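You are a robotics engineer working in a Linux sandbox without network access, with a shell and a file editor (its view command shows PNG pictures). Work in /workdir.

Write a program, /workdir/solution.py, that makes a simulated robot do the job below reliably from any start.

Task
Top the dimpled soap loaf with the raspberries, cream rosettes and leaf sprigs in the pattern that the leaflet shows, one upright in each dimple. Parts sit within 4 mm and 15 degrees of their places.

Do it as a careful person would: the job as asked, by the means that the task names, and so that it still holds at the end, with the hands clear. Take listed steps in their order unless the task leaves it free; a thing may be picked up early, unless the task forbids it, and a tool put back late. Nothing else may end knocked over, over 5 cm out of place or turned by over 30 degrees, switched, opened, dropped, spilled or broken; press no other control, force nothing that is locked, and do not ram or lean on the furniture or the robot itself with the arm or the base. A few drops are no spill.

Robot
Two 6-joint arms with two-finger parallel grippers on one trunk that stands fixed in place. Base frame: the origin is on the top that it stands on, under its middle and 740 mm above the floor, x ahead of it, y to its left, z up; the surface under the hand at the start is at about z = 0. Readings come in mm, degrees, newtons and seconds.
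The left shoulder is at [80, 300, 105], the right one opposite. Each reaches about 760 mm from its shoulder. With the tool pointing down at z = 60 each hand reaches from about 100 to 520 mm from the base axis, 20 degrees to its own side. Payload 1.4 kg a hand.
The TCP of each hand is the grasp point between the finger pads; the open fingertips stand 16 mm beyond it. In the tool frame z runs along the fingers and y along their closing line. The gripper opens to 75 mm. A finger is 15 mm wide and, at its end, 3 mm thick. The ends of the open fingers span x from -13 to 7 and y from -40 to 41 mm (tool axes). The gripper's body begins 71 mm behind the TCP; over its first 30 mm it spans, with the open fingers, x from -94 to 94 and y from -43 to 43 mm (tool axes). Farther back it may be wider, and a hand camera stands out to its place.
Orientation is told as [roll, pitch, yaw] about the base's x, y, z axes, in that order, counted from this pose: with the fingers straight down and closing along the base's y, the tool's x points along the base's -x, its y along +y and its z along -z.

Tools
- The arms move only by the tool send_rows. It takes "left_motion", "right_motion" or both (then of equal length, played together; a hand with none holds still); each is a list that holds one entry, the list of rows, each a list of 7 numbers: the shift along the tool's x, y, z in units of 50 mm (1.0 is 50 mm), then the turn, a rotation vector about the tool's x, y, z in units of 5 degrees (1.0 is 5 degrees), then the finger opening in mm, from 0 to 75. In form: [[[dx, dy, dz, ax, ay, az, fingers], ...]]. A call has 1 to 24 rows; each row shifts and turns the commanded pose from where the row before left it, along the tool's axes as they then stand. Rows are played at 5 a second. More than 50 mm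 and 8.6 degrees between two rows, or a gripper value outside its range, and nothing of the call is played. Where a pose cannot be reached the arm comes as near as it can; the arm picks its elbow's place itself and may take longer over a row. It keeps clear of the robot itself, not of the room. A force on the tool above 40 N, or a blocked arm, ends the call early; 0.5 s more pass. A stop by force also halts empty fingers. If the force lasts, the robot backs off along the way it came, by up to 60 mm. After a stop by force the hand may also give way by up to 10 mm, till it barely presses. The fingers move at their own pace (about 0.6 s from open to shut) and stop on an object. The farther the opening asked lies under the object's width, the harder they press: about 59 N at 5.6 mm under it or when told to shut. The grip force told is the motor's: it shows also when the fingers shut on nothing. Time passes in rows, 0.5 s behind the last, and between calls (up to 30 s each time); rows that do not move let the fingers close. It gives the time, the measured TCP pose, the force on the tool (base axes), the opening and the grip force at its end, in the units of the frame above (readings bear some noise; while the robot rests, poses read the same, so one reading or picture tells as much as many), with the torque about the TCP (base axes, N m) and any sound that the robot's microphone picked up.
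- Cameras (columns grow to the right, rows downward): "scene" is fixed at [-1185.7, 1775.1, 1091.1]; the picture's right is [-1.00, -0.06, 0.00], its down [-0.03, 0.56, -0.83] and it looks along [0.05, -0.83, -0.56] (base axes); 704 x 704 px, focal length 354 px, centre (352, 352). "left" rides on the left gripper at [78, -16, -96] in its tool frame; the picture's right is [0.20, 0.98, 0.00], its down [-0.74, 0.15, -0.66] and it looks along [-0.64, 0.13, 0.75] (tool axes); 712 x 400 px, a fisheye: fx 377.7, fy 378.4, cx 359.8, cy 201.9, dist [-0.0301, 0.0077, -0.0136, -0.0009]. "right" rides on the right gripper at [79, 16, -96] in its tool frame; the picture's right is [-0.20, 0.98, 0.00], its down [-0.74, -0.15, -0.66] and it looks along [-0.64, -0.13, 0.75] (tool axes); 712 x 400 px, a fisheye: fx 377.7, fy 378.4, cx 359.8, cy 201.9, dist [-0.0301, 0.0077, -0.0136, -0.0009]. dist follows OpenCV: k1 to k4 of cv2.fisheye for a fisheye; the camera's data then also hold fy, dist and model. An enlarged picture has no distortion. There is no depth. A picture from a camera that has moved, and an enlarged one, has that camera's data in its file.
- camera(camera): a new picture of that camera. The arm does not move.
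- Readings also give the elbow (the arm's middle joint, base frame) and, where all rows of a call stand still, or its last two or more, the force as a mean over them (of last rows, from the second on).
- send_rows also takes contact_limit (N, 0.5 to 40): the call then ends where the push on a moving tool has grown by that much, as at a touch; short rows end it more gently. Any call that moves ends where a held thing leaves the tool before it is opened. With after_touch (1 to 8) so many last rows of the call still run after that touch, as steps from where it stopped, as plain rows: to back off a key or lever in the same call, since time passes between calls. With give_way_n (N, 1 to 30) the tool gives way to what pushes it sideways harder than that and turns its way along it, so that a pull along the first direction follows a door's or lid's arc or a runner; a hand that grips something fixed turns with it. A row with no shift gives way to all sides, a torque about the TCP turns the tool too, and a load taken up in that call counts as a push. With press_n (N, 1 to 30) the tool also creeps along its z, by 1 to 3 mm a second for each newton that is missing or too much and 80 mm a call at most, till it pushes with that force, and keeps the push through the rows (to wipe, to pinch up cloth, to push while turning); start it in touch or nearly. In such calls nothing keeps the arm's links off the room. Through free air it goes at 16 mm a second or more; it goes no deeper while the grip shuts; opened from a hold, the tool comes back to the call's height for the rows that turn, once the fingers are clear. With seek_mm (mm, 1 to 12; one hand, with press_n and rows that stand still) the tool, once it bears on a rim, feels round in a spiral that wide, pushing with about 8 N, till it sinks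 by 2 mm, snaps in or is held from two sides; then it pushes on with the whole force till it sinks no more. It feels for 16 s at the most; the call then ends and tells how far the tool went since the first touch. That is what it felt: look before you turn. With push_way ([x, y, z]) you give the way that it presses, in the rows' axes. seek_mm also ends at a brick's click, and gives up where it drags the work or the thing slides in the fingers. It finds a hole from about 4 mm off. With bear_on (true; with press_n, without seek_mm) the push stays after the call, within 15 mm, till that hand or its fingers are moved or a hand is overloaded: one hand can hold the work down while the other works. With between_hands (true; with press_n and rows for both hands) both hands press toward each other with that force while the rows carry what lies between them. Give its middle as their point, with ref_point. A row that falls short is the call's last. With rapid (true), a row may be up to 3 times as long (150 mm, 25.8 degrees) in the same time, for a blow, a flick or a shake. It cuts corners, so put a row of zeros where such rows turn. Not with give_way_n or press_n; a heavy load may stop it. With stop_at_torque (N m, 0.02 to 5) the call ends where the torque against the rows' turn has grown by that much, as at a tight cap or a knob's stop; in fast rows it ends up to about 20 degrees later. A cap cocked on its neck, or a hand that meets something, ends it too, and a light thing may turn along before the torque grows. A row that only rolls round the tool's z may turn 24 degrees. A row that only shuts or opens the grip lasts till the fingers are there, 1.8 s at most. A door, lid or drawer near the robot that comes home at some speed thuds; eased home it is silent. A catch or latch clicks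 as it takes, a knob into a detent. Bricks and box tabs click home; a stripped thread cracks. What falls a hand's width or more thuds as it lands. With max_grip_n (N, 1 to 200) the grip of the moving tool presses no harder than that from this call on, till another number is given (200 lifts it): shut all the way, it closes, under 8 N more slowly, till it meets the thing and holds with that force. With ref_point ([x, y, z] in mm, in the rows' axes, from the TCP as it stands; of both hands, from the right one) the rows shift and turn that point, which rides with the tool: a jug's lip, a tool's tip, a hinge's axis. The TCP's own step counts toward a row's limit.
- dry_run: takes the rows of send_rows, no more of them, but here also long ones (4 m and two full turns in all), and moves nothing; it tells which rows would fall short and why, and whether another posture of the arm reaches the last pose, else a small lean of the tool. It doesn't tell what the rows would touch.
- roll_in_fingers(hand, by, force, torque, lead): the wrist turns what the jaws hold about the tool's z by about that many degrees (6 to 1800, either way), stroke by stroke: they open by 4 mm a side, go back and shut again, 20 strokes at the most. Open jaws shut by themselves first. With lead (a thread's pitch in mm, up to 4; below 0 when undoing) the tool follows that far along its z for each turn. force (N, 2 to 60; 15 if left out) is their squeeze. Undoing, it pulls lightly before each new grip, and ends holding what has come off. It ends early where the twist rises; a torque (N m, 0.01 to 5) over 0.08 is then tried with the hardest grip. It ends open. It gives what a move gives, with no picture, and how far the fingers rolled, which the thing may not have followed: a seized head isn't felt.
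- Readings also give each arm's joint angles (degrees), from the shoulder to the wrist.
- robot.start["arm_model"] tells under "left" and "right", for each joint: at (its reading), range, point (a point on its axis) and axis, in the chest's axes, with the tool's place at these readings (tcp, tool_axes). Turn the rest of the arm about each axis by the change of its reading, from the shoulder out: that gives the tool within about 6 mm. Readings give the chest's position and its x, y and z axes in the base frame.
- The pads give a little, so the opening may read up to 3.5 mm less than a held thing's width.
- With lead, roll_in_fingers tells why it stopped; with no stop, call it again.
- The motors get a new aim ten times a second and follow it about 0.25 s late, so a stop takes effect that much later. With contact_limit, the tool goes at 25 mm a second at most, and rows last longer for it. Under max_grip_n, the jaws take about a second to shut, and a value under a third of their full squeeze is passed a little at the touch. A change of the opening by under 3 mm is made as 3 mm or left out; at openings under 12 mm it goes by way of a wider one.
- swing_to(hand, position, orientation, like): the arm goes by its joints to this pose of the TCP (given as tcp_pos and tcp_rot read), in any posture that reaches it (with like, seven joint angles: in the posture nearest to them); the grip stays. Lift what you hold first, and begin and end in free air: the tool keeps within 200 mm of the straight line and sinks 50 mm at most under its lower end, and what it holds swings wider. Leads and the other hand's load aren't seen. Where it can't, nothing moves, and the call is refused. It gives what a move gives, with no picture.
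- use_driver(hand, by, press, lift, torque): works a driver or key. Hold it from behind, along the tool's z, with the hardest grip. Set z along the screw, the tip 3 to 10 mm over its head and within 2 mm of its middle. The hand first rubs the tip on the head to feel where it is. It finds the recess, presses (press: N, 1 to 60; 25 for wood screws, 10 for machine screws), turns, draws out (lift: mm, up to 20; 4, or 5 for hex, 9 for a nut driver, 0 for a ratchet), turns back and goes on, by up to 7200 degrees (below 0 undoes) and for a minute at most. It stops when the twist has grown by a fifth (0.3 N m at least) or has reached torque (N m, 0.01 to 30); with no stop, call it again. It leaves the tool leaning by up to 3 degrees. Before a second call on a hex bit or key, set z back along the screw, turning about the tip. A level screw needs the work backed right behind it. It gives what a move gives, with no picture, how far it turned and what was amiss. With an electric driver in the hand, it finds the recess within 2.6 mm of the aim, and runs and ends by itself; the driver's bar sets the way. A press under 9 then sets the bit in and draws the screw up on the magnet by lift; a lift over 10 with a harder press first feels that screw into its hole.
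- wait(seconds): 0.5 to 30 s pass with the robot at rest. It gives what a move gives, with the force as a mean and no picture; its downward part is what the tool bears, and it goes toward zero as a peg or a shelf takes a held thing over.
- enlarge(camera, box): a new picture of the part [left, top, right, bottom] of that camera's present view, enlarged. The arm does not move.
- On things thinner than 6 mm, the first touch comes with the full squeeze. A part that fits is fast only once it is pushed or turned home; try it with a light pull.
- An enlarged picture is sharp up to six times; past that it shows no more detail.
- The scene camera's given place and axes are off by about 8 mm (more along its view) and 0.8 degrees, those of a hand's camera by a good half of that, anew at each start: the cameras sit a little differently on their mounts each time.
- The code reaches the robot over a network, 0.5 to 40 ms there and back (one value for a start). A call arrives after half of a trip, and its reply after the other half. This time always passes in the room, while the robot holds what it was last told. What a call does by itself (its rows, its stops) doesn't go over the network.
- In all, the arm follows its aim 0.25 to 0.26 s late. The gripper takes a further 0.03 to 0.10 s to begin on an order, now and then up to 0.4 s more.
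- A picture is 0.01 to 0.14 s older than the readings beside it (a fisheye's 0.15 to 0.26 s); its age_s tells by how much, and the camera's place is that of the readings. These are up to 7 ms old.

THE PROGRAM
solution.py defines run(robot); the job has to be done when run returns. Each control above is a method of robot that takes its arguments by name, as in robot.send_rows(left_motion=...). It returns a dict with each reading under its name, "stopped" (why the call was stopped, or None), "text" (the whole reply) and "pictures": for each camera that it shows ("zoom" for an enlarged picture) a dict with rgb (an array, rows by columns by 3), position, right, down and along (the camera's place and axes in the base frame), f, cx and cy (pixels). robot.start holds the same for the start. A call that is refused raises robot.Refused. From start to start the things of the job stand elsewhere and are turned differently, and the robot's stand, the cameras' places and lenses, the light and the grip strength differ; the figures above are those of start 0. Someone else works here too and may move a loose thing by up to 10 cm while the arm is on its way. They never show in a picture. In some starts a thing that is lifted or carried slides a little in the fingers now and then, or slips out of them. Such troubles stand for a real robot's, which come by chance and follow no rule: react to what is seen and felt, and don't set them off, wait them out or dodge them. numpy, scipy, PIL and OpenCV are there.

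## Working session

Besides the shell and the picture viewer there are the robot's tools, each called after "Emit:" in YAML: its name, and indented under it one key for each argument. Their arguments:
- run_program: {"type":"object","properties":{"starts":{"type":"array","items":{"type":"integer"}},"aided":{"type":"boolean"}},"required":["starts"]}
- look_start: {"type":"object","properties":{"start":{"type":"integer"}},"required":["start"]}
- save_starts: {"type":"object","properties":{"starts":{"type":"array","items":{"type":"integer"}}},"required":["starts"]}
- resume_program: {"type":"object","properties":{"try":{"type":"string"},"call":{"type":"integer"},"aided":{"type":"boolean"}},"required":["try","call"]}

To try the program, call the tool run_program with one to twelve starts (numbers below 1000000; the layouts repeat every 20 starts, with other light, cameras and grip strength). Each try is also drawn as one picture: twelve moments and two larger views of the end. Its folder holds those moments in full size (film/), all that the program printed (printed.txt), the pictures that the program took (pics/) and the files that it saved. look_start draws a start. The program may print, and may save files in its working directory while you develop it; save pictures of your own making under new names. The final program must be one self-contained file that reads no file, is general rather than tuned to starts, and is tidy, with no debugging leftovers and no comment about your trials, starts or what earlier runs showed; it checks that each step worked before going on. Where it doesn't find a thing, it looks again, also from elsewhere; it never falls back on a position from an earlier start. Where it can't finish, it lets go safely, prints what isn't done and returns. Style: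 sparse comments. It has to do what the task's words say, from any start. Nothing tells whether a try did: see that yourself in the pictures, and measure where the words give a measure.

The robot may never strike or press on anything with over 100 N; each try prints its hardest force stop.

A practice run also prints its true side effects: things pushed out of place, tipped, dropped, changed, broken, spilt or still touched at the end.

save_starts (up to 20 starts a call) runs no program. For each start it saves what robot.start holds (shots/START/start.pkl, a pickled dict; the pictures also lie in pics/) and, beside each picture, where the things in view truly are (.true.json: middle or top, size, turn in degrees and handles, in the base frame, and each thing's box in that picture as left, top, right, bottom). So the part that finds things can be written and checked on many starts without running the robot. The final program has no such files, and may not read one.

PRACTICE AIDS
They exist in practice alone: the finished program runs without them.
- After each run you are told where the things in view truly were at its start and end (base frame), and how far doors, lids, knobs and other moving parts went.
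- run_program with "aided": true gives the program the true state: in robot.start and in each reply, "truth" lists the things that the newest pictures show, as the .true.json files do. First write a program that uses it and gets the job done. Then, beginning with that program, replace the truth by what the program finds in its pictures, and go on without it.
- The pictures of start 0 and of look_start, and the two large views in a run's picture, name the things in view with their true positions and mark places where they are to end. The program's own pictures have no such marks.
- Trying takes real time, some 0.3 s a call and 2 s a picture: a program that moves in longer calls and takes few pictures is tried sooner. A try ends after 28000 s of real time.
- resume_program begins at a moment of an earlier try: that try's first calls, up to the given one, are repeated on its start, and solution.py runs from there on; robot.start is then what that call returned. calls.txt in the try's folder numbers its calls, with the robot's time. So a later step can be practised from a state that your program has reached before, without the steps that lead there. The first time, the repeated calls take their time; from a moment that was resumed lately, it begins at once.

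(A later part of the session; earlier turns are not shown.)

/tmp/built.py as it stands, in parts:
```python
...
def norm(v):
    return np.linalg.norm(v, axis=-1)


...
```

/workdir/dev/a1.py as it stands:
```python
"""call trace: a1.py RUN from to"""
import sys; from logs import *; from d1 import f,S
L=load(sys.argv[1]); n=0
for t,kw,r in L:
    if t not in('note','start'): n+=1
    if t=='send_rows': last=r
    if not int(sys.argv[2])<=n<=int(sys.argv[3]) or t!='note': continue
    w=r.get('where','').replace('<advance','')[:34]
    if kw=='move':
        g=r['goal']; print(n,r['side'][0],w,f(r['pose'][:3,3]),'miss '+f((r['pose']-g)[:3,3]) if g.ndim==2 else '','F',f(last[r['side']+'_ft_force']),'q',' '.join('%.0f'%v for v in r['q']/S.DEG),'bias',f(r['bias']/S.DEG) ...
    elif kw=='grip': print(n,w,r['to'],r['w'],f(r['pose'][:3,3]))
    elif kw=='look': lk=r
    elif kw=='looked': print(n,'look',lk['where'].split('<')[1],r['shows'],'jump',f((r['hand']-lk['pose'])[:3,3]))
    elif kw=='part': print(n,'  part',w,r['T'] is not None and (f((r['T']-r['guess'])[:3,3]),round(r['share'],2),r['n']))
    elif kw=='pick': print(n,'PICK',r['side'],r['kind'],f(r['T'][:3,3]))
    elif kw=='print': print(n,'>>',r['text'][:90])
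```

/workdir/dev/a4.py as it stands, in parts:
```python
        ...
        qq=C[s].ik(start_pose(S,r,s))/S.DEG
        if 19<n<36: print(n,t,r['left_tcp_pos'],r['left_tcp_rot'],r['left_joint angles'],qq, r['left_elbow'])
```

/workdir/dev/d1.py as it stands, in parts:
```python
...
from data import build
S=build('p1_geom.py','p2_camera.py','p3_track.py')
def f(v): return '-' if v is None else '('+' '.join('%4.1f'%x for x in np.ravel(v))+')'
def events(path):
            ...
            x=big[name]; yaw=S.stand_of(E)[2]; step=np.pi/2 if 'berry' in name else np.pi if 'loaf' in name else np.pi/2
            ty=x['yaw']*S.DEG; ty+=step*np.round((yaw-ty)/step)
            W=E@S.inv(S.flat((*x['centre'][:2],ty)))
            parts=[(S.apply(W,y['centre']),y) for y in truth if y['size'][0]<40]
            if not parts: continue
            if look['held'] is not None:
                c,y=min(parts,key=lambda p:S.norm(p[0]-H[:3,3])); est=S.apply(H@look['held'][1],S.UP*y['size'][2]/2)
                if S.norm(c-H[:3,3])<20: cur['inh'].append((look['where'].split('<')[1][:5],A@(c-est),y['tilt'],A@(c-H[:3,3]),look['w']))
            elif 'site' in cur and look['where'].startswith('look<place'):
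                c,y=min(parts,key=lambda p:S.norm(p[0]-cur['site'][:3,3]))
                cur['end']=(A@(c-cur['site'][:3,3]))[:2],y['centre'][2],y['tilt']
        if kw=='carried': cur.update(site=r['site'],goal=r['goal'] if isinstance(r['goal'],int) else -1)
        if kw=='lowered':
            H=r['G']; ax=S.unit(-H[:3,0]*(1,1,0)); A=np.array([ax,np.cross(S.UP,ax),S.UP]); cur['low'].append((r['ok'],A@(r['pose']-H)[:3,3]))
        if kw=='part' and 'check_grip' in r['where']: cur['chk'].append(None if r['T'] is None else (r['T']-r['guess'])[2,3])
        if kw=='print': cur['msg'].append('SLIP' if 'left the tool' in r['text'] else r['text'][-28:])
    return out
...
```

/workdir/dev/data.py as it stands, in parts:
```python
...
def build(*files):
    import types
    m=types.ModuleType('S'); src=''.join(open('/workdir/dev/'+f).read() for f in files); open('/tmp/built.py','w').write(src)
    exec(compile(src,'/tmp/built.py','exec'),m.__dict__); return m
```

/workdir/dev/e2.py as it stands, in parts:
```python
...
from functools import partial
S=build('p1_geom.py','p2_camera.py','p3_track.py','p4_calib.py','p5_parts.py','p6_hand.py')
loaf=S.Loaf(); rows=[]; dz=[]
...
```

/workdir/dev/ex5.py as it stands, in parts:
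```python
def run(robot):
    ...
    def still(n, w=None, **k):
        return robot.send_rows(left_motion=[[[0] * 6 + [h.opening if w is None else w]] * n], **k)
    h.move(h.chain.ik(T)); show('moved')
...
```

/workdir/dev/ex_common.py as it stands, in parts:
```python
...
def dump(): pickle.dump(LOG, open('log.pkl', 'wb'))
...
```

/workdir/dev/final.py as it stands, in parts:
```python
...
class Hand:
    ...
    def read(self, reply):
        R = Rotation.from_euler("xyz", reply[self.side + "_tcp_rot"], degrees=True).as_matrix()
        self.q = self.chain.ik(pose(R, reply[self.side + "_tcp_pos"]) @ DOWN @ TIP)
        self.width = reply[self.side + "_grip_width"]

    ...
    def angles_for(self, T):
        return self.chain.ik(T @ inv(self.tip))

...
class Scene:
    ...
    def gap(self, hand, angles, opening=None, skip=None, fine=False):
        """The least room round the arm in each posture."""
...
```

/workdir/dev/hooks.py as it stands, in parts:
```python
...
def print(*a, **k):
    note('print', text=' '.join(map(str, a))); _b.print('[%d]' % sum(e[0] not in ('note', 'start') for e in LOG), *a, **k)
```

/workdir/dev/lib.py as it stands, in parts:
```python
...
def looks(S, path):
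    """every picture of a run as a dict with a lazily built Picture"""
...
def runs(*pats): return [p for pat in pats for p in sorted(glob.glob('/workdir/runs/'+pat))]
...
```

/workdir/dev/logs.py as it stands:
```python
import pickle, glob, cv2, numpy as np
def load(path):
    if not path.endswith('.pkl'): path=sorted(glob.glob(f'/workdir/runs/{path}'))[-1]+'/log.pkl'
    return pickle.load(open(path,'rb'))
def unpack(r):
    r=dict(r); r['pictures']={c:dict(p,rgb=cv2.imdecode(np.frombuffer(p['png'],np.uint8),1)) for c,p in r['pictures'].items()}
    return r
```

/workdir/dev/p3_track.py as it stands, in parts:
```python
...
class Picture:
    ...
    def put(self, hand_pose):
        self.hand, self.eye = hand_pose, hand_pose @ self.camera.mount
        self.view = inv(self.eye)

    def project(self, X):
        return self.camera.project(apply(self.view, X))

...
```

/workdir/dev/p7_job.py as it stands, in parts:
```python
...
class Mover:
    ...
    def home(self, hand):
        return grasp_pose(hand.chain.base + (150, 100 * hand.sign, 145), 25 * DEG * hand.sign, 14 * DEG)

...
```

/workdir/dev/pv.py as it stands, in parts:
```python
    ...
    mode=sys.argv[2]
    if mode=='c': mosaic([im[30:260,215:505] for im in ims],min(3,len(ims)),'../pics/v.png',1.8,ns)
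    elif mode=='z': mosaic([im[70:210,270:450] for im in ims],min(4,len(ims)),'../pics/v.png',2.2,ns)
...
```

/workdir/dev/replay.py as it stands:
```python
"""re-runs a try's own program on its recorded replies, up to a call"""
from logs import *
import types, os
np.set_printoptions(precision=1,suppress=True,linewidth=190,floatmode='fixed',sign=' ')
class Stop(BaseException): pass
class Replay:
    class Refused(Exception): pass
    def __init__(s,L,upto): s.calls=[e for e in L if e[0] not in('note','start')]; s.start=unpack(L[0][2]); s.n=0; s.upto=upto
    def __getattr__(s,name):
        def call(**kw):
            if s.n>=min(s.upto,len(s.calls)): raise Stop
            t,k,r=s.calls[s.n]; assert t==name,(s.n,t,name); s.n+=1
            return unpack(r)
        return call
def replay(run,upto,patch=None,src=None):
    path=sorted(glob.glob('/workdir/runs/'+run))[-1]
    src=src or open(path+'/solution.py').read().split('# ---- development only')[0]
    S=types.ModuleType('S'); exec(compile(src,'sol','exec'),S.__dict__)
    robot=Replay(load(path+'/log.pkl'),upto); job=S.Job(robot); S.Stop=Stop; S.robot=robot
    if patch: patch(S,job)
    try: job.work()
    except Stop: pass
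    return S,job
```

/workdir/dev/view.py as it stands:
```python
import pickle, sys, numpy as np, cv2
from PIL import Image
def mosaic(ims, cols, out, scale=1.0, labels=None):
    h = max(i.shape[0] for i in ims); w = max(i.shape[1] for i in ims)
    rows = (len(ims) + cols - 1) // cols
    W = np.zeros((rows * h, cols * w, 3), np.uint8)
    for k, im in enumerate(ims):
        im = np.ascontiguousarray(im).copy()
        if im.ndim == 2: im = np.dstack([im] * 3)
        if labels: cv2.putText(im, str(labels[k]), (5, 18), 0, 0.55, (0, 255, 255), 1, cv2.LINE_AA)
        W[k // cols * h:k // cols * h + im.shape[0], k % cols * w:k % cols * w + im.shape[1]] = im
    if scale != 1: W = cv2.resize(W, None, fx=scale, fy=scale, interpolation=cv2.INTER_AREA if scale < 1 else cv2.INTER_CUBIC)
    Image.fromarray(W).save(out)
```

```bash
cd /workdir/dev && cat > x.py <<'E'
from replay import *
import sys
for run,ns in (('013_start2',[257]),('013_start5',[469]),('013_start8',[89,112,145,156])):
    L=load(run); calls=[e for e in L if e[0] not in('note','start')]
    for n in ns:
        r=calls[n-1][2]; side='left' if 'left_motion' in calls[n-1][1] else 'right'
        print(run,n,side,r[side+'_tcp_pos'],r[side+'_joint angles'],r[side+'_ft_force'],len(calls[n-1][1][side+'_motion'][0]),[l for l in r['text'].split('\n') if not l.startswith(('left','right','time','chest'))])
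def p(S,job):
    job.park=lambda h,old=job.park: old(h) if S.robot.n<37 else (_ for _ in ()).throw(S.Stop)
S,job=replay('013_start1',999,p)
h=job.hands[0]; sc=job.scene
print(np.degrees(h.chain.limits).T)
print(np.degrees(h.angles), sc.gap(h,h.angles), sc.card.lost, sc.loaf.T, sc.card.T)
g=h.angles_for(job.home(h)); print(np.degrees(g), sc.gap(h,np.linspace(h.angles,g,24)))
E
python x.py
```

```text
013_start2 257 left [157.7, -232.4, 140.9] [79.7, 54.7, 0.0, 22.2, 73.6, 93.1, 10.2] [0.4, -1.8, 0.4] 17 []
013_start5 469 right [562.5, -266.3, 121.6] [4.1, 54.8, 0.0, 24.3, 81.4, 90.8, -0.5] [3.2, 0.3, 2.0] 19 []
013_start8 89 right [202.7, 189.2, 139.9] [73.4, 53.8, 0.0, 22.3, 81.0, 90.0, 3.8] [1.2, 5.3, 1.1] 4 []
013_start8 112 right [198.9, 234.3, 138.4] [74.8, 53.1, 0.0, 26.8, 68.1, 88.8, 3.7] [-1.8, -5.5, -1.8] 18 []
013_start8 145 left [233.9, -167.5, 137.6] [69.2, 53.2, 0.0, 23.5, 82.8, 89.2, 0.6] [1.8, -5.8, 0.8] 21 []
013_start8 156 right [195.1, 235.6, 116.2] [77.5, 57.6, 0.0, 22.6, 72.5, 103.7, 33.4] [0.2, 1.8, 1.1] 24 []
[[-140.0  -88.0  -11.8  -74.2  -88.0 -118.0]
 [ 140.0  118.0  161.2  101.8   88.0  118.0]]
[-73.4   8.2  64.4  73.1 -60.7  75.9] 15.535939656595303 True [[  0.8  -0.6   0.0 228.7]
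 [  0.6   0.8   0.0 -22.1]
 [  0.0   0.0   1.0   0.0]
 [  0.0   0.0   0.0   1.0]] None
[ 33.3 -23.3 100.5  88.9   2.1   8.0] [ 15.5  -5.8 -23.8 -38.4 -49.6 -57.4 -62.3 -63.8 -62.2 -57.4 -49.8 -41.6 -40.0 -36.1 -30.1 -29.2 -32.0 -37.1 -40.7 -42.1 -41.5 -38.8 -34.3 -28.2]
```

```bash
cd /workdir/dev && cat lay.py | head -30; python lay.py 2>&1 | head -24
```

```text
import json,glob,numpy as np
def layout(n):
    things={}
    for f in glob.glob(f'/workdir/shots/{n}/**/*.true.json',recursive=True):
        d=json.load(open(f)); d=d if isinstance(d,list) else d.get('things',d)
        for x in d: things[(x['name'],tuple(x['centre']))]=x
    return list(things.values())
if __name__=='__main__':
  for n in range(20):
    print(n,[(x['name'][:9],[int(v) for v in x['centre'][:2]],int(x['yaw']),[int(v) for v in x['size'][:2]]) for x in layout(n) if x['size'][0]>60 and ('tray' in x['name'] or 'leaflet' in x['name'] or 'loaf' in x['name'])])
0 [('dimpled s', [247, -66], 110, [332, 108])]
1 [('dimpled s', [226, -19], -139, [332, 108])]
2 [('dimpled s', [199, 92], 84, [332, 108])]
3 [('dimpled s', [312, 91], -79, [332, 108])]
4 [('dimpled s', [269, 40], -110, [332, 108])]
5 [('dimpled s', [312, -119], 154, [332, 108])]
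6 [('dimpled s', [198, -15], -103, [332, 108])]
7 [('dimpled s', [184, 39], -71, [332, 108])]
8 [('dimpled s', [225, -100], -103, [332, 108])]
9 [('dimpled s', [331, 53], -88, [332, 108])]
10 [('dimpled s', [237, -13], -101, [332, 108])]
11 [('dimpled s', [230, -17], -49, [332, 108])]
12 [('dimpled s', [274, -98], -93, [332, 108])]
13 [('dimpled s', [227, 2], 146, [332, 108])]
14 [('dimpled s', [228, 61], -84, [332, 108])]
15 [('dimpled s', [312, -60], -76, [332, 108])]
16 [('dimpled s', [256, -9], -72, [332, 108])]
17 [('dimpled s', [258, -6], -80, [332, 108])]
18 [('dimpled s', [209, 46], -67, [332, 108]), ('rosette t', [242, -245], -90, [170, 210])]
19 [('dimpled s', [277, 1], 107, [332, 108])]
```

```bash
cd /workdir/dev && python d1.py 013_start5 | cut -c1-220; cat ../runs/013_start5/printed.txt | cut -c1-150 | head -40
```

```text
/workdir/runs/013_start5
95 r R t20 w 18.9 5.9 c(-0.9 -0.6 -0.7)/1 p( 0.3  0.7 -0.9)/1 (-1.1 -0.6  4.4) d 6 (-0.2 -0.7  1.5) end ('(-0.4  1.2)', 83.0, 0)
126 r R t-0 w 18.9 6.1 c(-1.3 -0.5  0.1)/1 p(-1.2  0.5  0.6)/1 (-2.6 -0.5  6.2) d 1 (-0.5  0.2 -0.0) end ('(-2.1  0.5)', 83.0, 0)
145 r R t10 w 18.9 6.3 c(-0.1 -0.8 -1.1)/1 p(-0.3  0.5 -0.9)/1 ( 1.0 -0.7  7.1) d 14 (-0.1 -0.2  4.3) end ('(-0.4 -0.1)', 83.0, 0)
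169 r R t-0 w 19.8 5.3 c( 0.4  0.3 -1.0)/1 p(-0.0  0.8 -0.6)/0 ( 2.0  0.3  6.2) d 8 ( 0.6 -0.4  1.6) end ('( 0.7 -0.5)', 83.0, 0)
190 r R t10 w 20.2 5.7 c( 1.0 -0.2 -1.7)/1 p( 0.2  0.3 -1.7)/0 ( 1.4 -0.2  5.9) d 4 (-0.2 -0.0  2.6) end ('( 0.3  0.2)', 83.0, 0)
210 r R t-0 w 18.9 6.0 c( 0.1 -0.1  0.1)/1 p(-0.5  0.1  0.9)/1 ( 0.1 -0.1  4.9) d 10 ( 0.0  0.0 -0.3) end ('(-0.5 -0.6)', 83.0, 0)
231 r R t-0 w 18.9 5.9 c( 0.1 -0.2 -0.1)/0 p( 0.2  0.3 -0.8)/1 ( 2.2 -0.2  6.2) d 17 (-0.3 -0.5  0.5) end ('(-1.1 -0.9)', 83.0, 0)
253 l R t10 w 19.8 6.3   d None  end None SLIP
272 r R t10 w 21.0 4.4 c(-0.0  0.5 -4.2)/102 p( 0.2  0.6 -3.7)/102 (-0.2  0.5 -1.0) d 12 (-0.9  0.2  0.5) end ('(-1.6  1.4)', 82.0, 104)
296 r W t10 w 19.8 5.8 c( 0.8  0.6 -2.3)/1 p( 0.6 -0.1 -1.7)/0 ( 0.3  0.6  3.5) d 18 ( 0.1 -0.1  1.9) end ('( 0.8  0.4)', 84.0, 0)
316 r W t10 w 19.8 6.1 c( 0.6  0.6 -1.5)/1 p( 0.4  0.7 -0.5)/0 ( 1.8  0.7  7.0) d 11 ( 0.3 -0.5  4.4) end ('( 0.5  0.2)', 84.0, 0)
339 r W t10 w 20.6 4.4 c( 1.3  0.0 -0.9)/1 p( 0.5  0.4 -0.5)/1 ( 2.2  0.0  6.9) d 3 ( 0.0  0.1  2.1) end ('( 0.8  0.6)', 84.0, 0)
363 r W t20 w 19.8 5.3   d None  end None SLIP
379 r W t20 w None None   d None  end None  rosette is not where it was
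381 r W t20 w 20.3 6.4 c( 2.1  1.0 -1.9)/6 p( 2.8  0.6 -1.3)/6 ( 1.1  1.1  4.8) d 15 (-0.6  0.2  3.5) end ('( 0.7 -0.3)', 86.0, 12)
402 r W t20 w None None   d None  end None  rosette is not where it was
406 r W t28 w 20.5 4.0 c( 0.7 -0.3 -1.4)/1 p( 0.9 -0.1 -0.7)/1 ( 0.8 -0.3  5.4) d 7 ( 0.4 -0.1  4.3) end ('( 0.8  0.4)', 84.0, 0)
426 r W t20 w 21.8 6.6 c( 0.4 -1.4 -1.9)/101 p(-0.0 -1.9 -2.0)/101 ( 0.8 -1.4  5.2) d 0 ( 0.2  0.3  2.3) end ('( 1.7 -1.0)', 82.0, 108)
446 r L t20 w 18.9 6.3 c( 0.7  0.1 -1.9)/1 p( 1.2  0.2 -0.8)/0 (-1.2  0.1  7.5) d 5 (-0.4 -0.0  3.2) end ('( 0.7  0.1)', 86.0, 0)
468 r L t20 w None None   d None  end None the right arm fell short
469 r L t28 w 18.9 6.2   d 16 (-0.3 -0.9  1.7) end ('(-30.3 16.4)', 83.0, 0) part isn't seen in its place
496 r L t28 w 20.0 5.1   d None  end None is no place for a leaf sprig is no place for a leaf sprig is no place for a leaf sprig is no place for a leaf sprig
[264] the left hand was stopped: stopped in row 10 (left hand): the held thing left the tool; the commanded pose is now the measured one
[378] the right hand was stopped: stopped in row 8 (right hand): the held thing left the tool; the commanded pose is now the measured one
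[381] a cream rosette is not where it was
[406] a cream rosette is not where it was
[469] the right arm fell short
[495] the part isn't seen in its place
[505] there is no place for a leaf sprig
[505] there is no place for a leaf sprig
[505] there is no place for a leaf sprig
[505] there is no place for a leaf sprig
[506] real 1837 s, cpu 42 s, 1453 entries
```

```bash
cd /workdir/dev && ls ../runs/013_start5 ../runs/013_start5/film | head -40; python a1.py 013_start5 494 506 | cut -c1-200
```

```text
../runs/013_start5:
calls.txt
film
film.png
log.pkl
pics
printed.txt
solution.py

../runs/013_start5/film:
00_0s.png
01_30s.png
02_78s.png
03_109s.png
04_150s.png
05_197s.png
06_276s.png
07_342s.png
08_426s.png
09_531s.png
10_728s.png
11_811s.png
494 r place (239.2 -135.7 113.8) miss ( 0.9 -0.3  1.0) F (-1.2  0.0 -3.1) q 41 -24 111 68 -6 -12 bias ( 0.3 -0.1  0.2  0.0  0.1  0.2)
495 look place ['loaf'] jump (-0.1  0.2 -0.5)
495 >> the part isn't seen in its place
496 recover 29 29.0 (239.0 -135.4 113.2)
496 PICK right 2 (583.1 -204.3  4.0)
497 r travel<pick (582.6 -205.1 121.4)  F (-0.1  0.6 -1.0) q 11 47 24 83 1 -1 bias ( 0.2 -0.1  0.2  0.0  0.1  0.1)
498 look pick ['tray1'] jump (-0.1 -0.2  1.6)
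498   part locate<pick False
499 r reach<pick (582.2 -205.4 44.6) miss (-0.8 -1.1 -0.9) F ( 2.3  0.0  0.4) q 11 43 49 63 1 -0 bias ( 0.2 -0.2  0.4 -0.0  0.1  0.1)
500 look pick ['tray1'] jump ( 0.7 -0.5 -0.1)
500   part locate<pick ('( 1.4 -0.1  0.0)', np.float64(0.99), 85)
501 r reach<pick (583.9 -204.9 33.7) miss (-0.5 -0.5  0.2) F (-0.8  0.1 -0.4) q 11 43 51 60 1 -0 bias ( 0.1 -0.3  0.5 -0.0 -0.0  0.0)
502 r reach<pick (584.3 -204.4  9.1) miss (-0.2 -0.0 -0.3) F (-0.1  0.0 -0.2) q 11 44 55 55 1 -0 bias ( 0.1 -0.3  0.6 -0.1  0.0 -0.0)
503 pick 0 20.0 (584.8 -204.2  6.9)
504 look measure_grip [] jump ( 0.0  0.0  0.0)
504   part locate<measure_grip<pick ('(-0.9 -0.2 -0.0)', np.float64(0.79), 39)
505 r pick (586.6 -204.2 33.4) miss ( 1.8  0.1 -1.5) F ( 0.8  0.0 -0.8) q 11 43 50 60 1 -0 bias ( 0.1 -0.2  0.4 -0.2  0.1 -0.0)
505 >> there is no place for a leaf sprig
505 >> there is no place for a leaf sprig
505 >> there is no place for a leaf sprig
505 >> there is no place for a leaf sprig
506 r travel<park (208.7 -399.1 145.0)  F (-0.3  0.8 -0.9) q -33 -24 101 91 -1 -9 bias ( 0.2 -0.3  0.6 -0.2  0.1  0.0)
```

View /workdir/runs/013_start5/film.png

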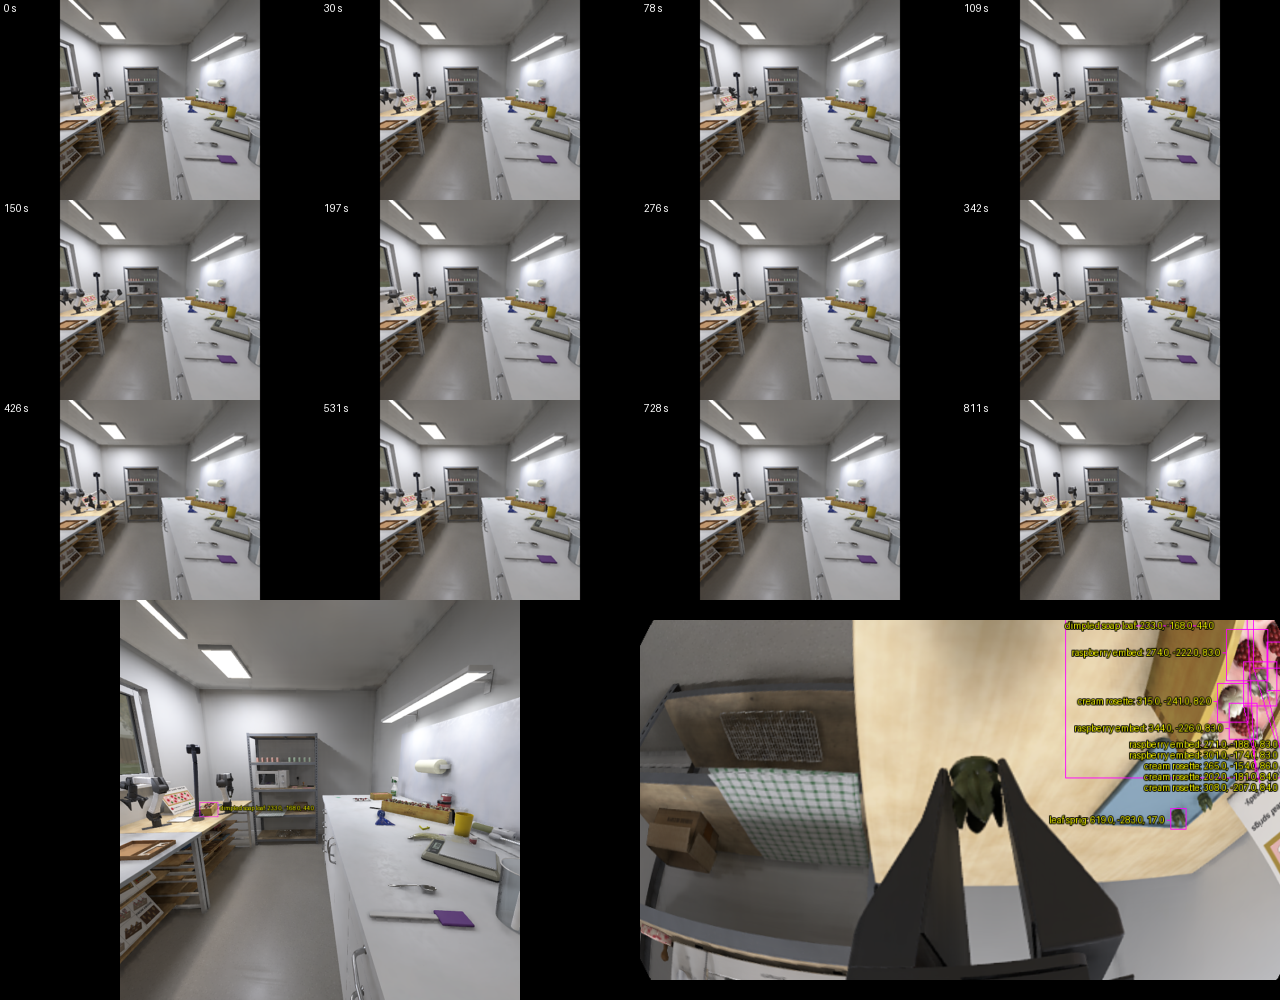

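```bash
cd /workdir/dev && cat > x.py <<'E'
from d1 import *
import pickle
allc=[]
for path in sorted(glob.glob('/workdir/runs/013*')):
    for c in events(path): c['run']=path[-7:]; allc.append(c)
pickle.dump(allc,open('/tmp/c13.pkl','wb'))
E
python x.py; cat > x.py <<'E'
from d1 import *
import pickle
C=[c for c in pickle.load(open('/tmp/c13.pkl','rb')) if c.get('end') and len(c['inh'])>1 and c['inh'][-1][0]=='place' and S.norm(c['end'][0])<10 and c['end'][2]<40]
for k in range(3):
    K=[c for c in C if c['kind']==k]
    rel=np.array([c['inh'][-1][1]+c['low'][-1][1] for c in K]); end=np.array([c['end'][0] for c in K]); t=np.array([c['end'][2] for c in K])
    print('RWL'[k],len(K),'release',f(rel.mean(0)),f(rel.std(0)),'end',f(end[t<3].mean(0)),f(end[t<3].std(0)),'max',np.sort(S.norm(end[t<3]))[-6:])
    for c,r in sorted(zip(K,rel),key=lambda x:-S.norm(x[1][:2]))[:9]+[(c,r) for c,r in zip(K,rel) if c['end'][2]>2]:
        print('   ',c['run'],c['n'],'t%.0f'%(np.arcsin(-c['grasp'][2,0])/S.DEG),'w',c['w'],'inh',f(c['inh'][-1][1]),c['inh'][-1][2],'tipz %.1f'%((10,10.7,13)[k]-c['inh'][-1][3][2]),'low',f(c['low'][-1][1]),'rel',f(r),'end',f(c['end'][0]),c['end'][1:])
E
python x.py
```

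```text
R 87 release ( 0.1  0.2  1.0) ( 0.8  0.7  1.1) end ( 0.0  0.4) ( 0.9  0.7) max [ 2.0  2.1  2.2  2.5  2.6  3.5]
    start15 88 t28 w 18.7 inh ( 2.3 -0.1 -0.3) 2 tipz 7.6 low ( 0.7  0.1  0.7) rel ( 3.0 -0.0  0.4) end ( 3.5 -0.4) (83.0, 0)
    start15 133 t28 w 18.9 inh ( 2.6  1.6 -1.0) 0 tipz 5.3 low (-0.4  0.1  4.4) rel ( 2.3  1.6  3.4) end ( 1.2  1.1) (85.0, 13)
    _start2 172 t-0 w 18.8 inh ( 0.7 -1.3 -2.1) 10 tipz 4.9 low ( 0.9 -0.4  3.0) rel ( 1.6 -1.7  1.0) end ( 1.9 -0.5) (83.0, 0)
    _start8 223 t10 w 20.0 inh ( 2.1  0.4 -1.3) 2 tipz 4.9 low ( 0.1 -0.1  1.7) rel ( 2.2  0.2  0.4) end ( 1.9  0.3) (83.0, 0)
    start17 83 t28 w 20.4 inh (-0.0  1.2 -0.2) 1 tipz 4.3 low (-0.7  0.7  2.2) rel (-0.8  2.0  2.0) end (-0.5  1.4) (83.0, 0)
    _start5 126 t-0 w 18.9 inh (-1.2  0.5  0.6) 1 tipz 3.3 low (-0.5  0.2 -0.0) rel (-1.7  0.7  0.6) end (-2.1  0.5) (83.0, 0)
    _start6 155 t-0 w 19.7 inh (-0.2  1.2  0.1) 0 tipz 3.0 low (-1.2 -0.0  1.2) rel (-1.4  1.1  1.3) end (-1.6  1.3) (83.0, 0)
    start17 129 t20 w 20.0 inh (-0.2  1.2 -1.9) 6 tipz 6.2 low (-0.1  0.6  2.5) rel (-0.3  1.7  0.6) end (-0.4 -0.3) (83.0, 0)
    _start8 157 t20 w 18.8 inh ( 2.2 -0.6 -1.2) 1 tipz 6.2 low (-0.5  0.6  0.7) rel ( 1.7  0.1 -0.5) end ( 0.9  0.6) (83.0, 0)
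    start15 133 t28 w 18.9 inh ( 2.6  1.6 -1.0) 0 tipz 5.3 low (-0.4  0.1  4.4) rel ( 2.3  1.6  3.4) end ( 1.2  1.1) (85.0, 13)
W 59 release ( 0.5 -0.2  1.7) ( 0.8  0.6  1.1) end ( 0.3 -0.2) ( 0.8  0.7) max [ 1.5  1.8  1.8  1.8  2.2  2.3]
    _start9 339 t10 w 20.4 inh ( 2.2  0.1  1.6) 2 tipz 3.4 low ( 0.1 -0.4  0.7) rel ( 2.4 -0.3  2.4) end ( 0.3 -0.2) (86.0, 12)
    _start8 266 t-0 w 20.4 inh ( 2.1 -1.0 -1.2) 0 tipz 5.1 low (-0.1 -0.3  1.2) rel ( 2.0 -1.3 -0.1) end ( 1.0 -1.5) (84.0, 0)
    start14 244 t28 w 19.5 inh ( 2.5  0.3  1.4) 3 tipz 3.2 low (-0.1 -0.1  2.3) rel ( 2.4  0.1  3.7) end ( 1.7 -0.4) (84.0, 0)
    _start5 381 t20 w 20.3 inh ( 2.8  0.6 -1.3) 6 tipz 5.3 low (-0.6  0.2  3.5) rel ( 2.2  0.8  2.2) end ( 0.7 -0.3) (86.0, 12)
    _start9 255 t28 w 19.6 inh ( 1.2 -0.0 -0.1) 1 tipz 4.8 low ( 0.6 -1.0  2.5) rel ( 1.9 -1.0  2.4) end ( 1.0  0.4) (86.0, 12)
    start14 220 t20 w 19.2 inh ( 1.8 -0.8 -0.5) 0 tipz 6.3 low ( 0.1  0.3  2.5) rel ( 1.9 -0.5  2.0) end ( 0.8  0.3) (86.0, 12)
    start17 302 t10 w 19.2 inh ( 1.8  0.1  0.4) 1 tipz 5.7 low ( 0.0  0.2  0.3) rel ( 1.9  0.3  0.7) end ( 2.3 -0.1) (84.0, 0)
    _start2 349 t-0 w 19.8 inh ( 0.7 -0.8 -0.4) 0 tipz 2.4 low ( 0.4 -0.5  2.0) rel ( 1.1 -1.3  1.6) end ( 0.6 -0.8) (84.0, 0)
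    start11 350 t-0 w 19.8 inh ( 1.2 -0.8  0.2) 0 tipz 3.5 low (-0.6 -0.7  0.4) rel ( 0.6 -1.6  0.6) end ( 0.5 -1.0) (85.0, 11)
    start11 350 t-0 w 19.8 inh ( 1.2 -0.8  0.2) 0 tipz 3.5 low (-0.6 -0.7  0.4) rel ( 0.6 -1.6  0.6) end ( 0.5 -1.0) (85.0, 11)
    start12 253 t10 w 19.8 inh ( 0.8  0.3 -2.3) 1 tipz 6.2 low ( 0.1  0.1  3.6) rel ( 0.9  0.4  1.2) end (-0.4  0.6) (85.0, 11)
    start12 318 t-0 w 20.5 inh ( 0.1 -0.5 -2.2) 2 tipz 6.5 low (-0.1  0.2  1.3) rel ( 0.0 -0.4 -0.9) end ( 0.1 -0.6) (85.0, 11)
    start14 220 t20 w 19.2 inh ( 1.8 -0.8 -0.5) 0 tipz 6.3 low ( 0.1  0.3  2.5) rel ( 1.9 -0.5  2.0) end ( 0.8  0.3) (86.0, 12)
    start17 341 t-0 w 20.4 inh ( 0.2 -0.2  0.6) 4 tipz 4.1 low (-1.0 -1.1  1.9) rel (-0.8 -1.3  2.5) end ( 0.4 -0.2) (85.0, 11)
    _start5 381 t20 w 20.3 inh ( 2.8  0.6 -1.3) 6 tipz 5.3 low (-0.6  0.2  3.5) rel ( 2.2  0.8  2.2) end ( 0.7 -0.3) (86.0, 12)
    _start9 255 t28 w 19.6 inh ( 1.2 -0.0 -0.1) 1 tipz 4.8 low ( 0.6 -1.0  2.5) rel ( 1.9 -1.0  2.4) end ( 1.0  0.4) (86.0, 12)
    _start9 339 t10 w 20.4 inh ( 2.2  0.1  1.6) 2 tipz 3.4 low ( 0.1 -0.4  0.7) rel ( 2.4 -0.3  2.4) end ( 0.3 -0.2) (86.0, 12)
L 13 release ( 0.4 -0.2  1.4) ( 0.8  0.5  1.0) end ( 0.2 -0.4) ( 0.6  0.8) max [ 1.0  1.0  1.0  1.1  1.3  1.8]
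    _start9 406 t20 w 18.9 inh ( 2.2  0.4 -0.4) 0 tipz 2.9 low ( 0.4  0.2  3.0) rel ( 2.6  0.6  2.6) end ( 1.4 -0.2) (87.0, 13)
    start12 384 t10 w 19.8 inh ( 1.1 -0.4 -1.3) 1 tipz 5.1 low ( 0.1  0.5  1.7) rel ( 1.2  0.1  0.4) end ( 0.7  0.6) (86.0, 0)
    _start6 407 t10 w 20.6 inh ( 0.9 -0.8 -0.6) 2 tipz 3.7 low (-0.5 -0.2  2.2) rel ( 0.4 -1.0  1.5) end (-0.1 -1.8) (86.0, 0)
    start14 360 t20 w 20.2 inh (-0.0 -0.4  0.1) 1 tipz 3.8 low (-0.1 -0.6  2.0) rel (-0.1 -1.0  2.1) end ( 0.3 -0.9) (86.0, 0)
    start14 401 t10 w 19.0 inh ( 0.7 -0.2 -1.0) 0 tipz 3.8 low ( 0.2  0.4  2.6) rel ( 0.9  0.2  1.6) end ( 0.9  0.4) (86.0, 0)
    start17 383 t10 w 18.9 inh ( 0.4  0.3  0.8) 2 tipz 2.5 low (-1.2 -0.2  1.7) rel (-0.9  0.1  2.4) end (-0.5 -1.0) (86.0, 0)
    _start5 446 t20 w 18.9 inh ( 1.2  0.2 -0.8) 0 tipz 4.4 low (-0.4 -0.0  3.2) rel ( 0.8  0.2  2.4) end ( 0.7  0.1) (86.0, 0)
    _start6 430 t-0 w 19.1 inh ( 1.4 -0.8 -0.5) 0 tipz 3.6 low (-0.9  0.3  1.0) rel ( 0.5 -0.5  0.5) end ( 0.9 -0.9) (86.0, 0)
    start14 381 t20 w 19.8 inh ( 0.4 -0.3 -0.3) 0 tipz 5.4 low (-0.0 -0.2  1.2) rel ( 0.4 -0.5  0.8) end (-0.4 -0.7) (86.0, 0)
    _start9 406 t20 w 18.9 inh ( 2.2  0.4 -0.4) 0 tipz 2.9 low ( 0.4  0.2  3.0) rel ( 2.6  0.6  2.6) end ( 1.4 -0.2) (87.0, 13)
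```

```bash
cd /workdir/dev && cat > x.py <<'E'
from lib import *
from view import mosaic
S=build('p1_geom.py','p2_camera.py','p3_track.py','p4_calib.py','p5_parts.py')
ims=[];lab=[]
for run,n in (('013_start11',350),('013_start12',253),('013_start12',318),('013_start17',341),('013_start14',220),('013_start9',339)):
    D=[d for d in looks(S,runs(run)[0]) if d['n']>n and d['where'].startswith('look<place')][:2]
    for d in D:
        p=d['pic'](); H=[r for k,r in d['after'] if k=='looked'][0]['hand']; p.put(H)
        c=p.project(H[:3,3]-np.array([0,0,0 if d['held'] else 28]))
        x,y=c.astype(int); ims.append(d['rgb'][y-60:y+60,x-60:x+60]); lab.append('%s %d'%(run[4:],d['n']))
mosaic(ims,4,'../pics/v.png',2.8,lab)
E
python x.py; python a1.py 013_start12 330 338 | cut -c1-170;  python a1.py 013_start11 364 372 | cut -c1-170
```

```text
330 r reach<place (301.7 -128.3 87.2) miss ( 1.0  1.0 -0.9) F ( 3.1  2.7  1.1) q 32 14 80 85 0 35 bias ( 0.5  0.1 -0.3  0.5  0.0  0.4)
331 look place ['loaf'] jump ( 0.1 -0.1  0.6)
331   part check_grip<place ('(-0.4  0.0  0.1)', np.float64(0.9), 41)
332 r reach<lower<place (300.9 -130.1 82.8) miss ( 0.2 -0.8  0.3) F ( 3.0  1.7  0.3) q 32 14 82 84 -0 34 bias ( 0.4  0.1 -0.4  0.5 -0.0  0.3)
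333 r reach<lower<place (300.6 -129.4 82.7) miss (-0.1 -0.1  0.1) F (-0.2  0.5  1.3) q 32 14 82 84 -0 35 bias ( 0.4  0.2 -0.5  0.6 -0.1  0.2)
334 r lower<place (300.5 -129.1 79.9) miss (-0.1  0.2  2.8) F ( 1.2  0.3  3.8) q 32 14 82 83 -0 35 bias ( 0.4  0.2 -0.5  0.6 -0.1  0.2)
335 r lower<place (300.6 -129.1 78.4) miss (-0.1  0.2  2.5) F (-1.2 -0.7  1.9) q 32 14 83 83 -0 35 bias ( 0.4  0.2 -0.5  0.6 -0.1  0.2)
336 place 27.5 27.4 (300.9 -128.4 78.2)
337 r place (303.4 -126.9 109.6) miss ( 2.5  1.5 -0.6) F ( 0.2 -0.4 -0.2) q 32 14 76 90 -1 35 bias ( 0.4  0.3 -0.6  0.6 -0.0  0.3)
338 look place ['loaf'] jump ( 0.1  0.1 -1.0)
364 look place ['loaf'] jump (-1.2  0.3  0.3)
364   part check_grip<place ('( 0.1  0.0  0.1)', np.float64(0.77), 35)
365 r reach<lower<place (285.3 -84.3 81.7) miss (-0.7  0.3 -0.4) F ( 0.8  0.1  1.1) q 40 18 76 86 -2 25 bias (-0.1 -0.3  0.4 -0.1 -0.2 -0.0)
366 r reach<lower<place (286.5 -83.9 82.6) miss ( 0.5  0.7  0.5) F ( 3.4  3.2  1.0) q 40 18 76 86 -2 25 bias (-0.1 -0.3  0.3 -0.1 -0.2  0.0)
367 r reach<lower<place (286.4 -84.8 82.0) miss ( 0.4 -0.2 -0.0) F ( 0.5  0.0  0.1) q 40 18 76 86 -2 25 bias (-0.1 -0.2  0.3 -0.1 -0.2 -0.1)
368 r lower<place (286.0 -85.0 78.4) miss (-0.0 -0.4  1.4) F ( 1.1  2.0  2.1) q 40 18 77 85 -2 25 bias (-0.1 -0.2  0.3 -0.1 -0.2 -0.1)
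369 r lower<place (285.6 -85.4 76.9) miss (-0.4 -0.8  1.1) F (-3.7 -2.7  0.2) q 40 18 77 85 -2 25 bias (-0.1 -0.2  0.3 -0.1 -0.2 -0.1)
370 place 26.8 26.6 (285.3 -85.1 77.1)
371 r place (285.5 -85.3 109.7) miss ( 0.2 -0.2  0.6) F (-1.9 -1.6 -3.0) q 40 18 70 92 -2 25 bias (-0.1 -0.2  0.2  0.0 -0.2 -0.1)
372 look place ['loaf'] jump ( 0.9 -0.2  0.2)
```

View /workdir/pics/v.png

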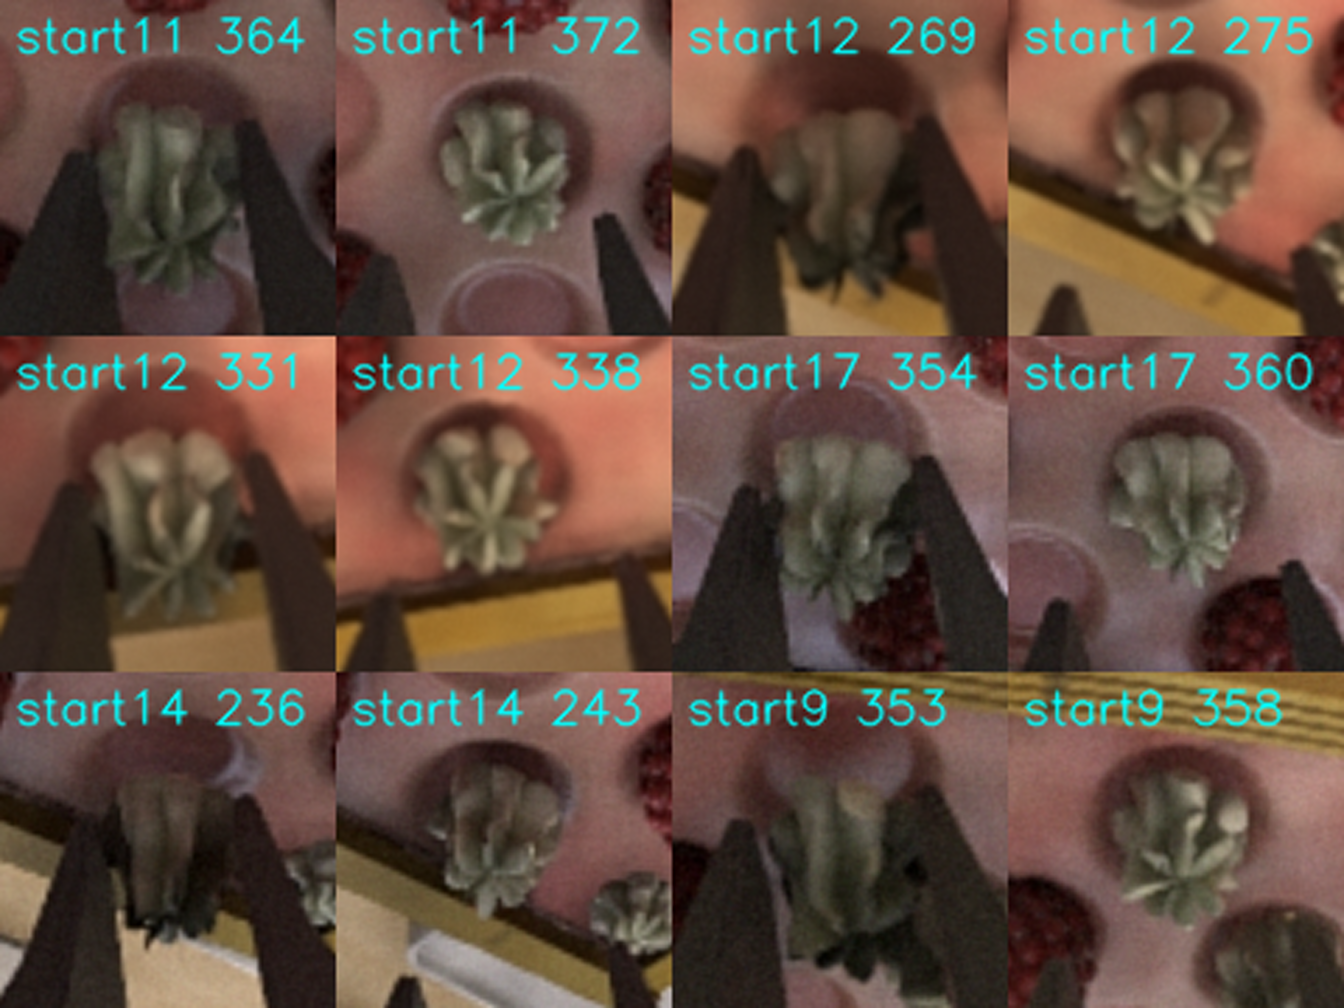

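```bash
cd /workdir/dev && ls ../runs | tr '\n' ' '; cat > x.py <<'E'
from logs import *
import collections
for path in sorted(glob.glob('/workdir/runs/0*')):
    try: L=load(path+'/log.pkl')
    except Exception: continue
    c=collections.Counter(); ex=None
    for e in L:
        if len(e)==3 and e[0]=='camera' and isinstance(e[2],dict):
            for x in e[2].get('truth') or []:
                if x['size'][0]<40 and x.get('tilt',0)>40: c[(x['name'][:4],x['tilt']//10*10)]+=1; ex=x
    if c: print(path[-14:],dict(c)); last=ex
print(last)
E
python x.py
```

```text
002_start1 003_start0 004_start0 004_start1 004_start2 004_start7 005_start2 006_start13 006_start3 006_start5 006_start9 007_start3 007_start9 008_start3 008_start9 009_start0 009_start1 009_start13 009_start16 009_start2 009_start5 009_start7 009_start9 010_start0 010_start10 010_start15 010_start4 011_start0 011_start3 012_start2 012_start5 012_start7 012_start9 013_start1 013_start11 013_start12 013_start14 013_start15 013_start17 013_start2 013_start5 013_start6 013_start7 013_start8 013_start9 uns/010_start0 {('leaf', 100): 2}
ns/010_start15 {('leaf', 100): 60, ('crea', 100): 16, ('rasp', 120): 4, ('rasp', 90): 2}
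uns/010_start4 {('crea', 100): 12}
uns/012_start7 {('rasp', 100): 134, ('crea', 70): 92}
uns/013_start5 {('rasp', 100): 66, ('crea', 100): 36}
{'name': 'cream rosette', 'centre': [315.0, -241.0, 82.0], 'size': [22.0, 20.0, 21.0], 'yaw': -85.0, 'tilt': 108, 'foot_top_z': [69.0, 96.0]}
```

```bash
cd /workdir/dev && cat > x.py <<'E'
from logs import *
from view import mosaic
import numpy as np
ims=[];lab=[]
for run,cap in (('010_start15',10),('010_start4',3),('012_start7',6),('013_start5',11)):
    L=load(run); n=0; got=[]
    for e in L:
        if e[0] not in('note','start'): n+=1
        if e[0]=='camera':
            for x in e[2].get('truth') or []:
                if x['size'][0]<40 and x.get('tilt',0)>40: got.append((n,e,x))
    print(run,len(got),got[0][2],list(got[0][1][2].keys())[:30] if run=='010_start4' else '')
    out=[]
    for n,e,x in got:
        p=list(unpack(e[2])['pictures'].values())[0]; V=np.array(x['centre'])-p['position']; X=np.array([V@p['right'],V@p['down'],V@p['along']])
        r=np.hypot(*X[:2]); a=np.arctan2(r,X[2]); uv=np.array([p['cx'],p['cy']])+p['f']*a*X[:2]/r
        if 50<uv[0]<660 and 50<uv[1]<350: out.append((np.linalg.norm(V),n,p['rgb'],uv.astype(int),x))
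    for d,n,rgb,(u,v),x in sorted(out,key=lambda o:o[0])[:cap*2:2]:
        ims.append(rgb[v-50:v+50,u-50:u+50]); lab.append('%d %s%d'%(n,x['name'][0],x['tilt']))
mosaic(ims,7,'../pics/v.png',2,lab)
E
python x.py
```

```text
010_start15 82 {'name': 'leaf sprig', 'centre': [440.0, -70.0, 9.0], 'size': [21.0, 21.0, 26.0], 'yaw': 103.0, 'tilt': 100, 'foot_top_z': [-6.0, 25.0]} 
010_start4 12 {'name': 'cream rosette', 'centre': [260.0, -217.0, 13.0], 'size': [22.0, 20.0, 21.0], 'yaw': -139.0, 'tilt': 100, 'foot_top_z': [-3.0, 29.0]} ['stopped', 'text', 'taken', 'truth', 'pictures']
012_start7 226 {'name': 'raspberry embed', 'centre': [203.0, -17.0, 85.0], 'size': [21.0, 21.0, 20.0], 'yaw': -53.0, 'tilt': 104, 'foot_top_z': [69.0, 101.0]} 
013_start5 102 {'name': 'raspberry embed', 'centre': [229.0, 115.0, 13.0], 'size': [21.0, 21.0, 20.0], 'yaw': -136.0, 'tilt': 104, 'foot_top_z': [-3.0, 28.0]} 
```

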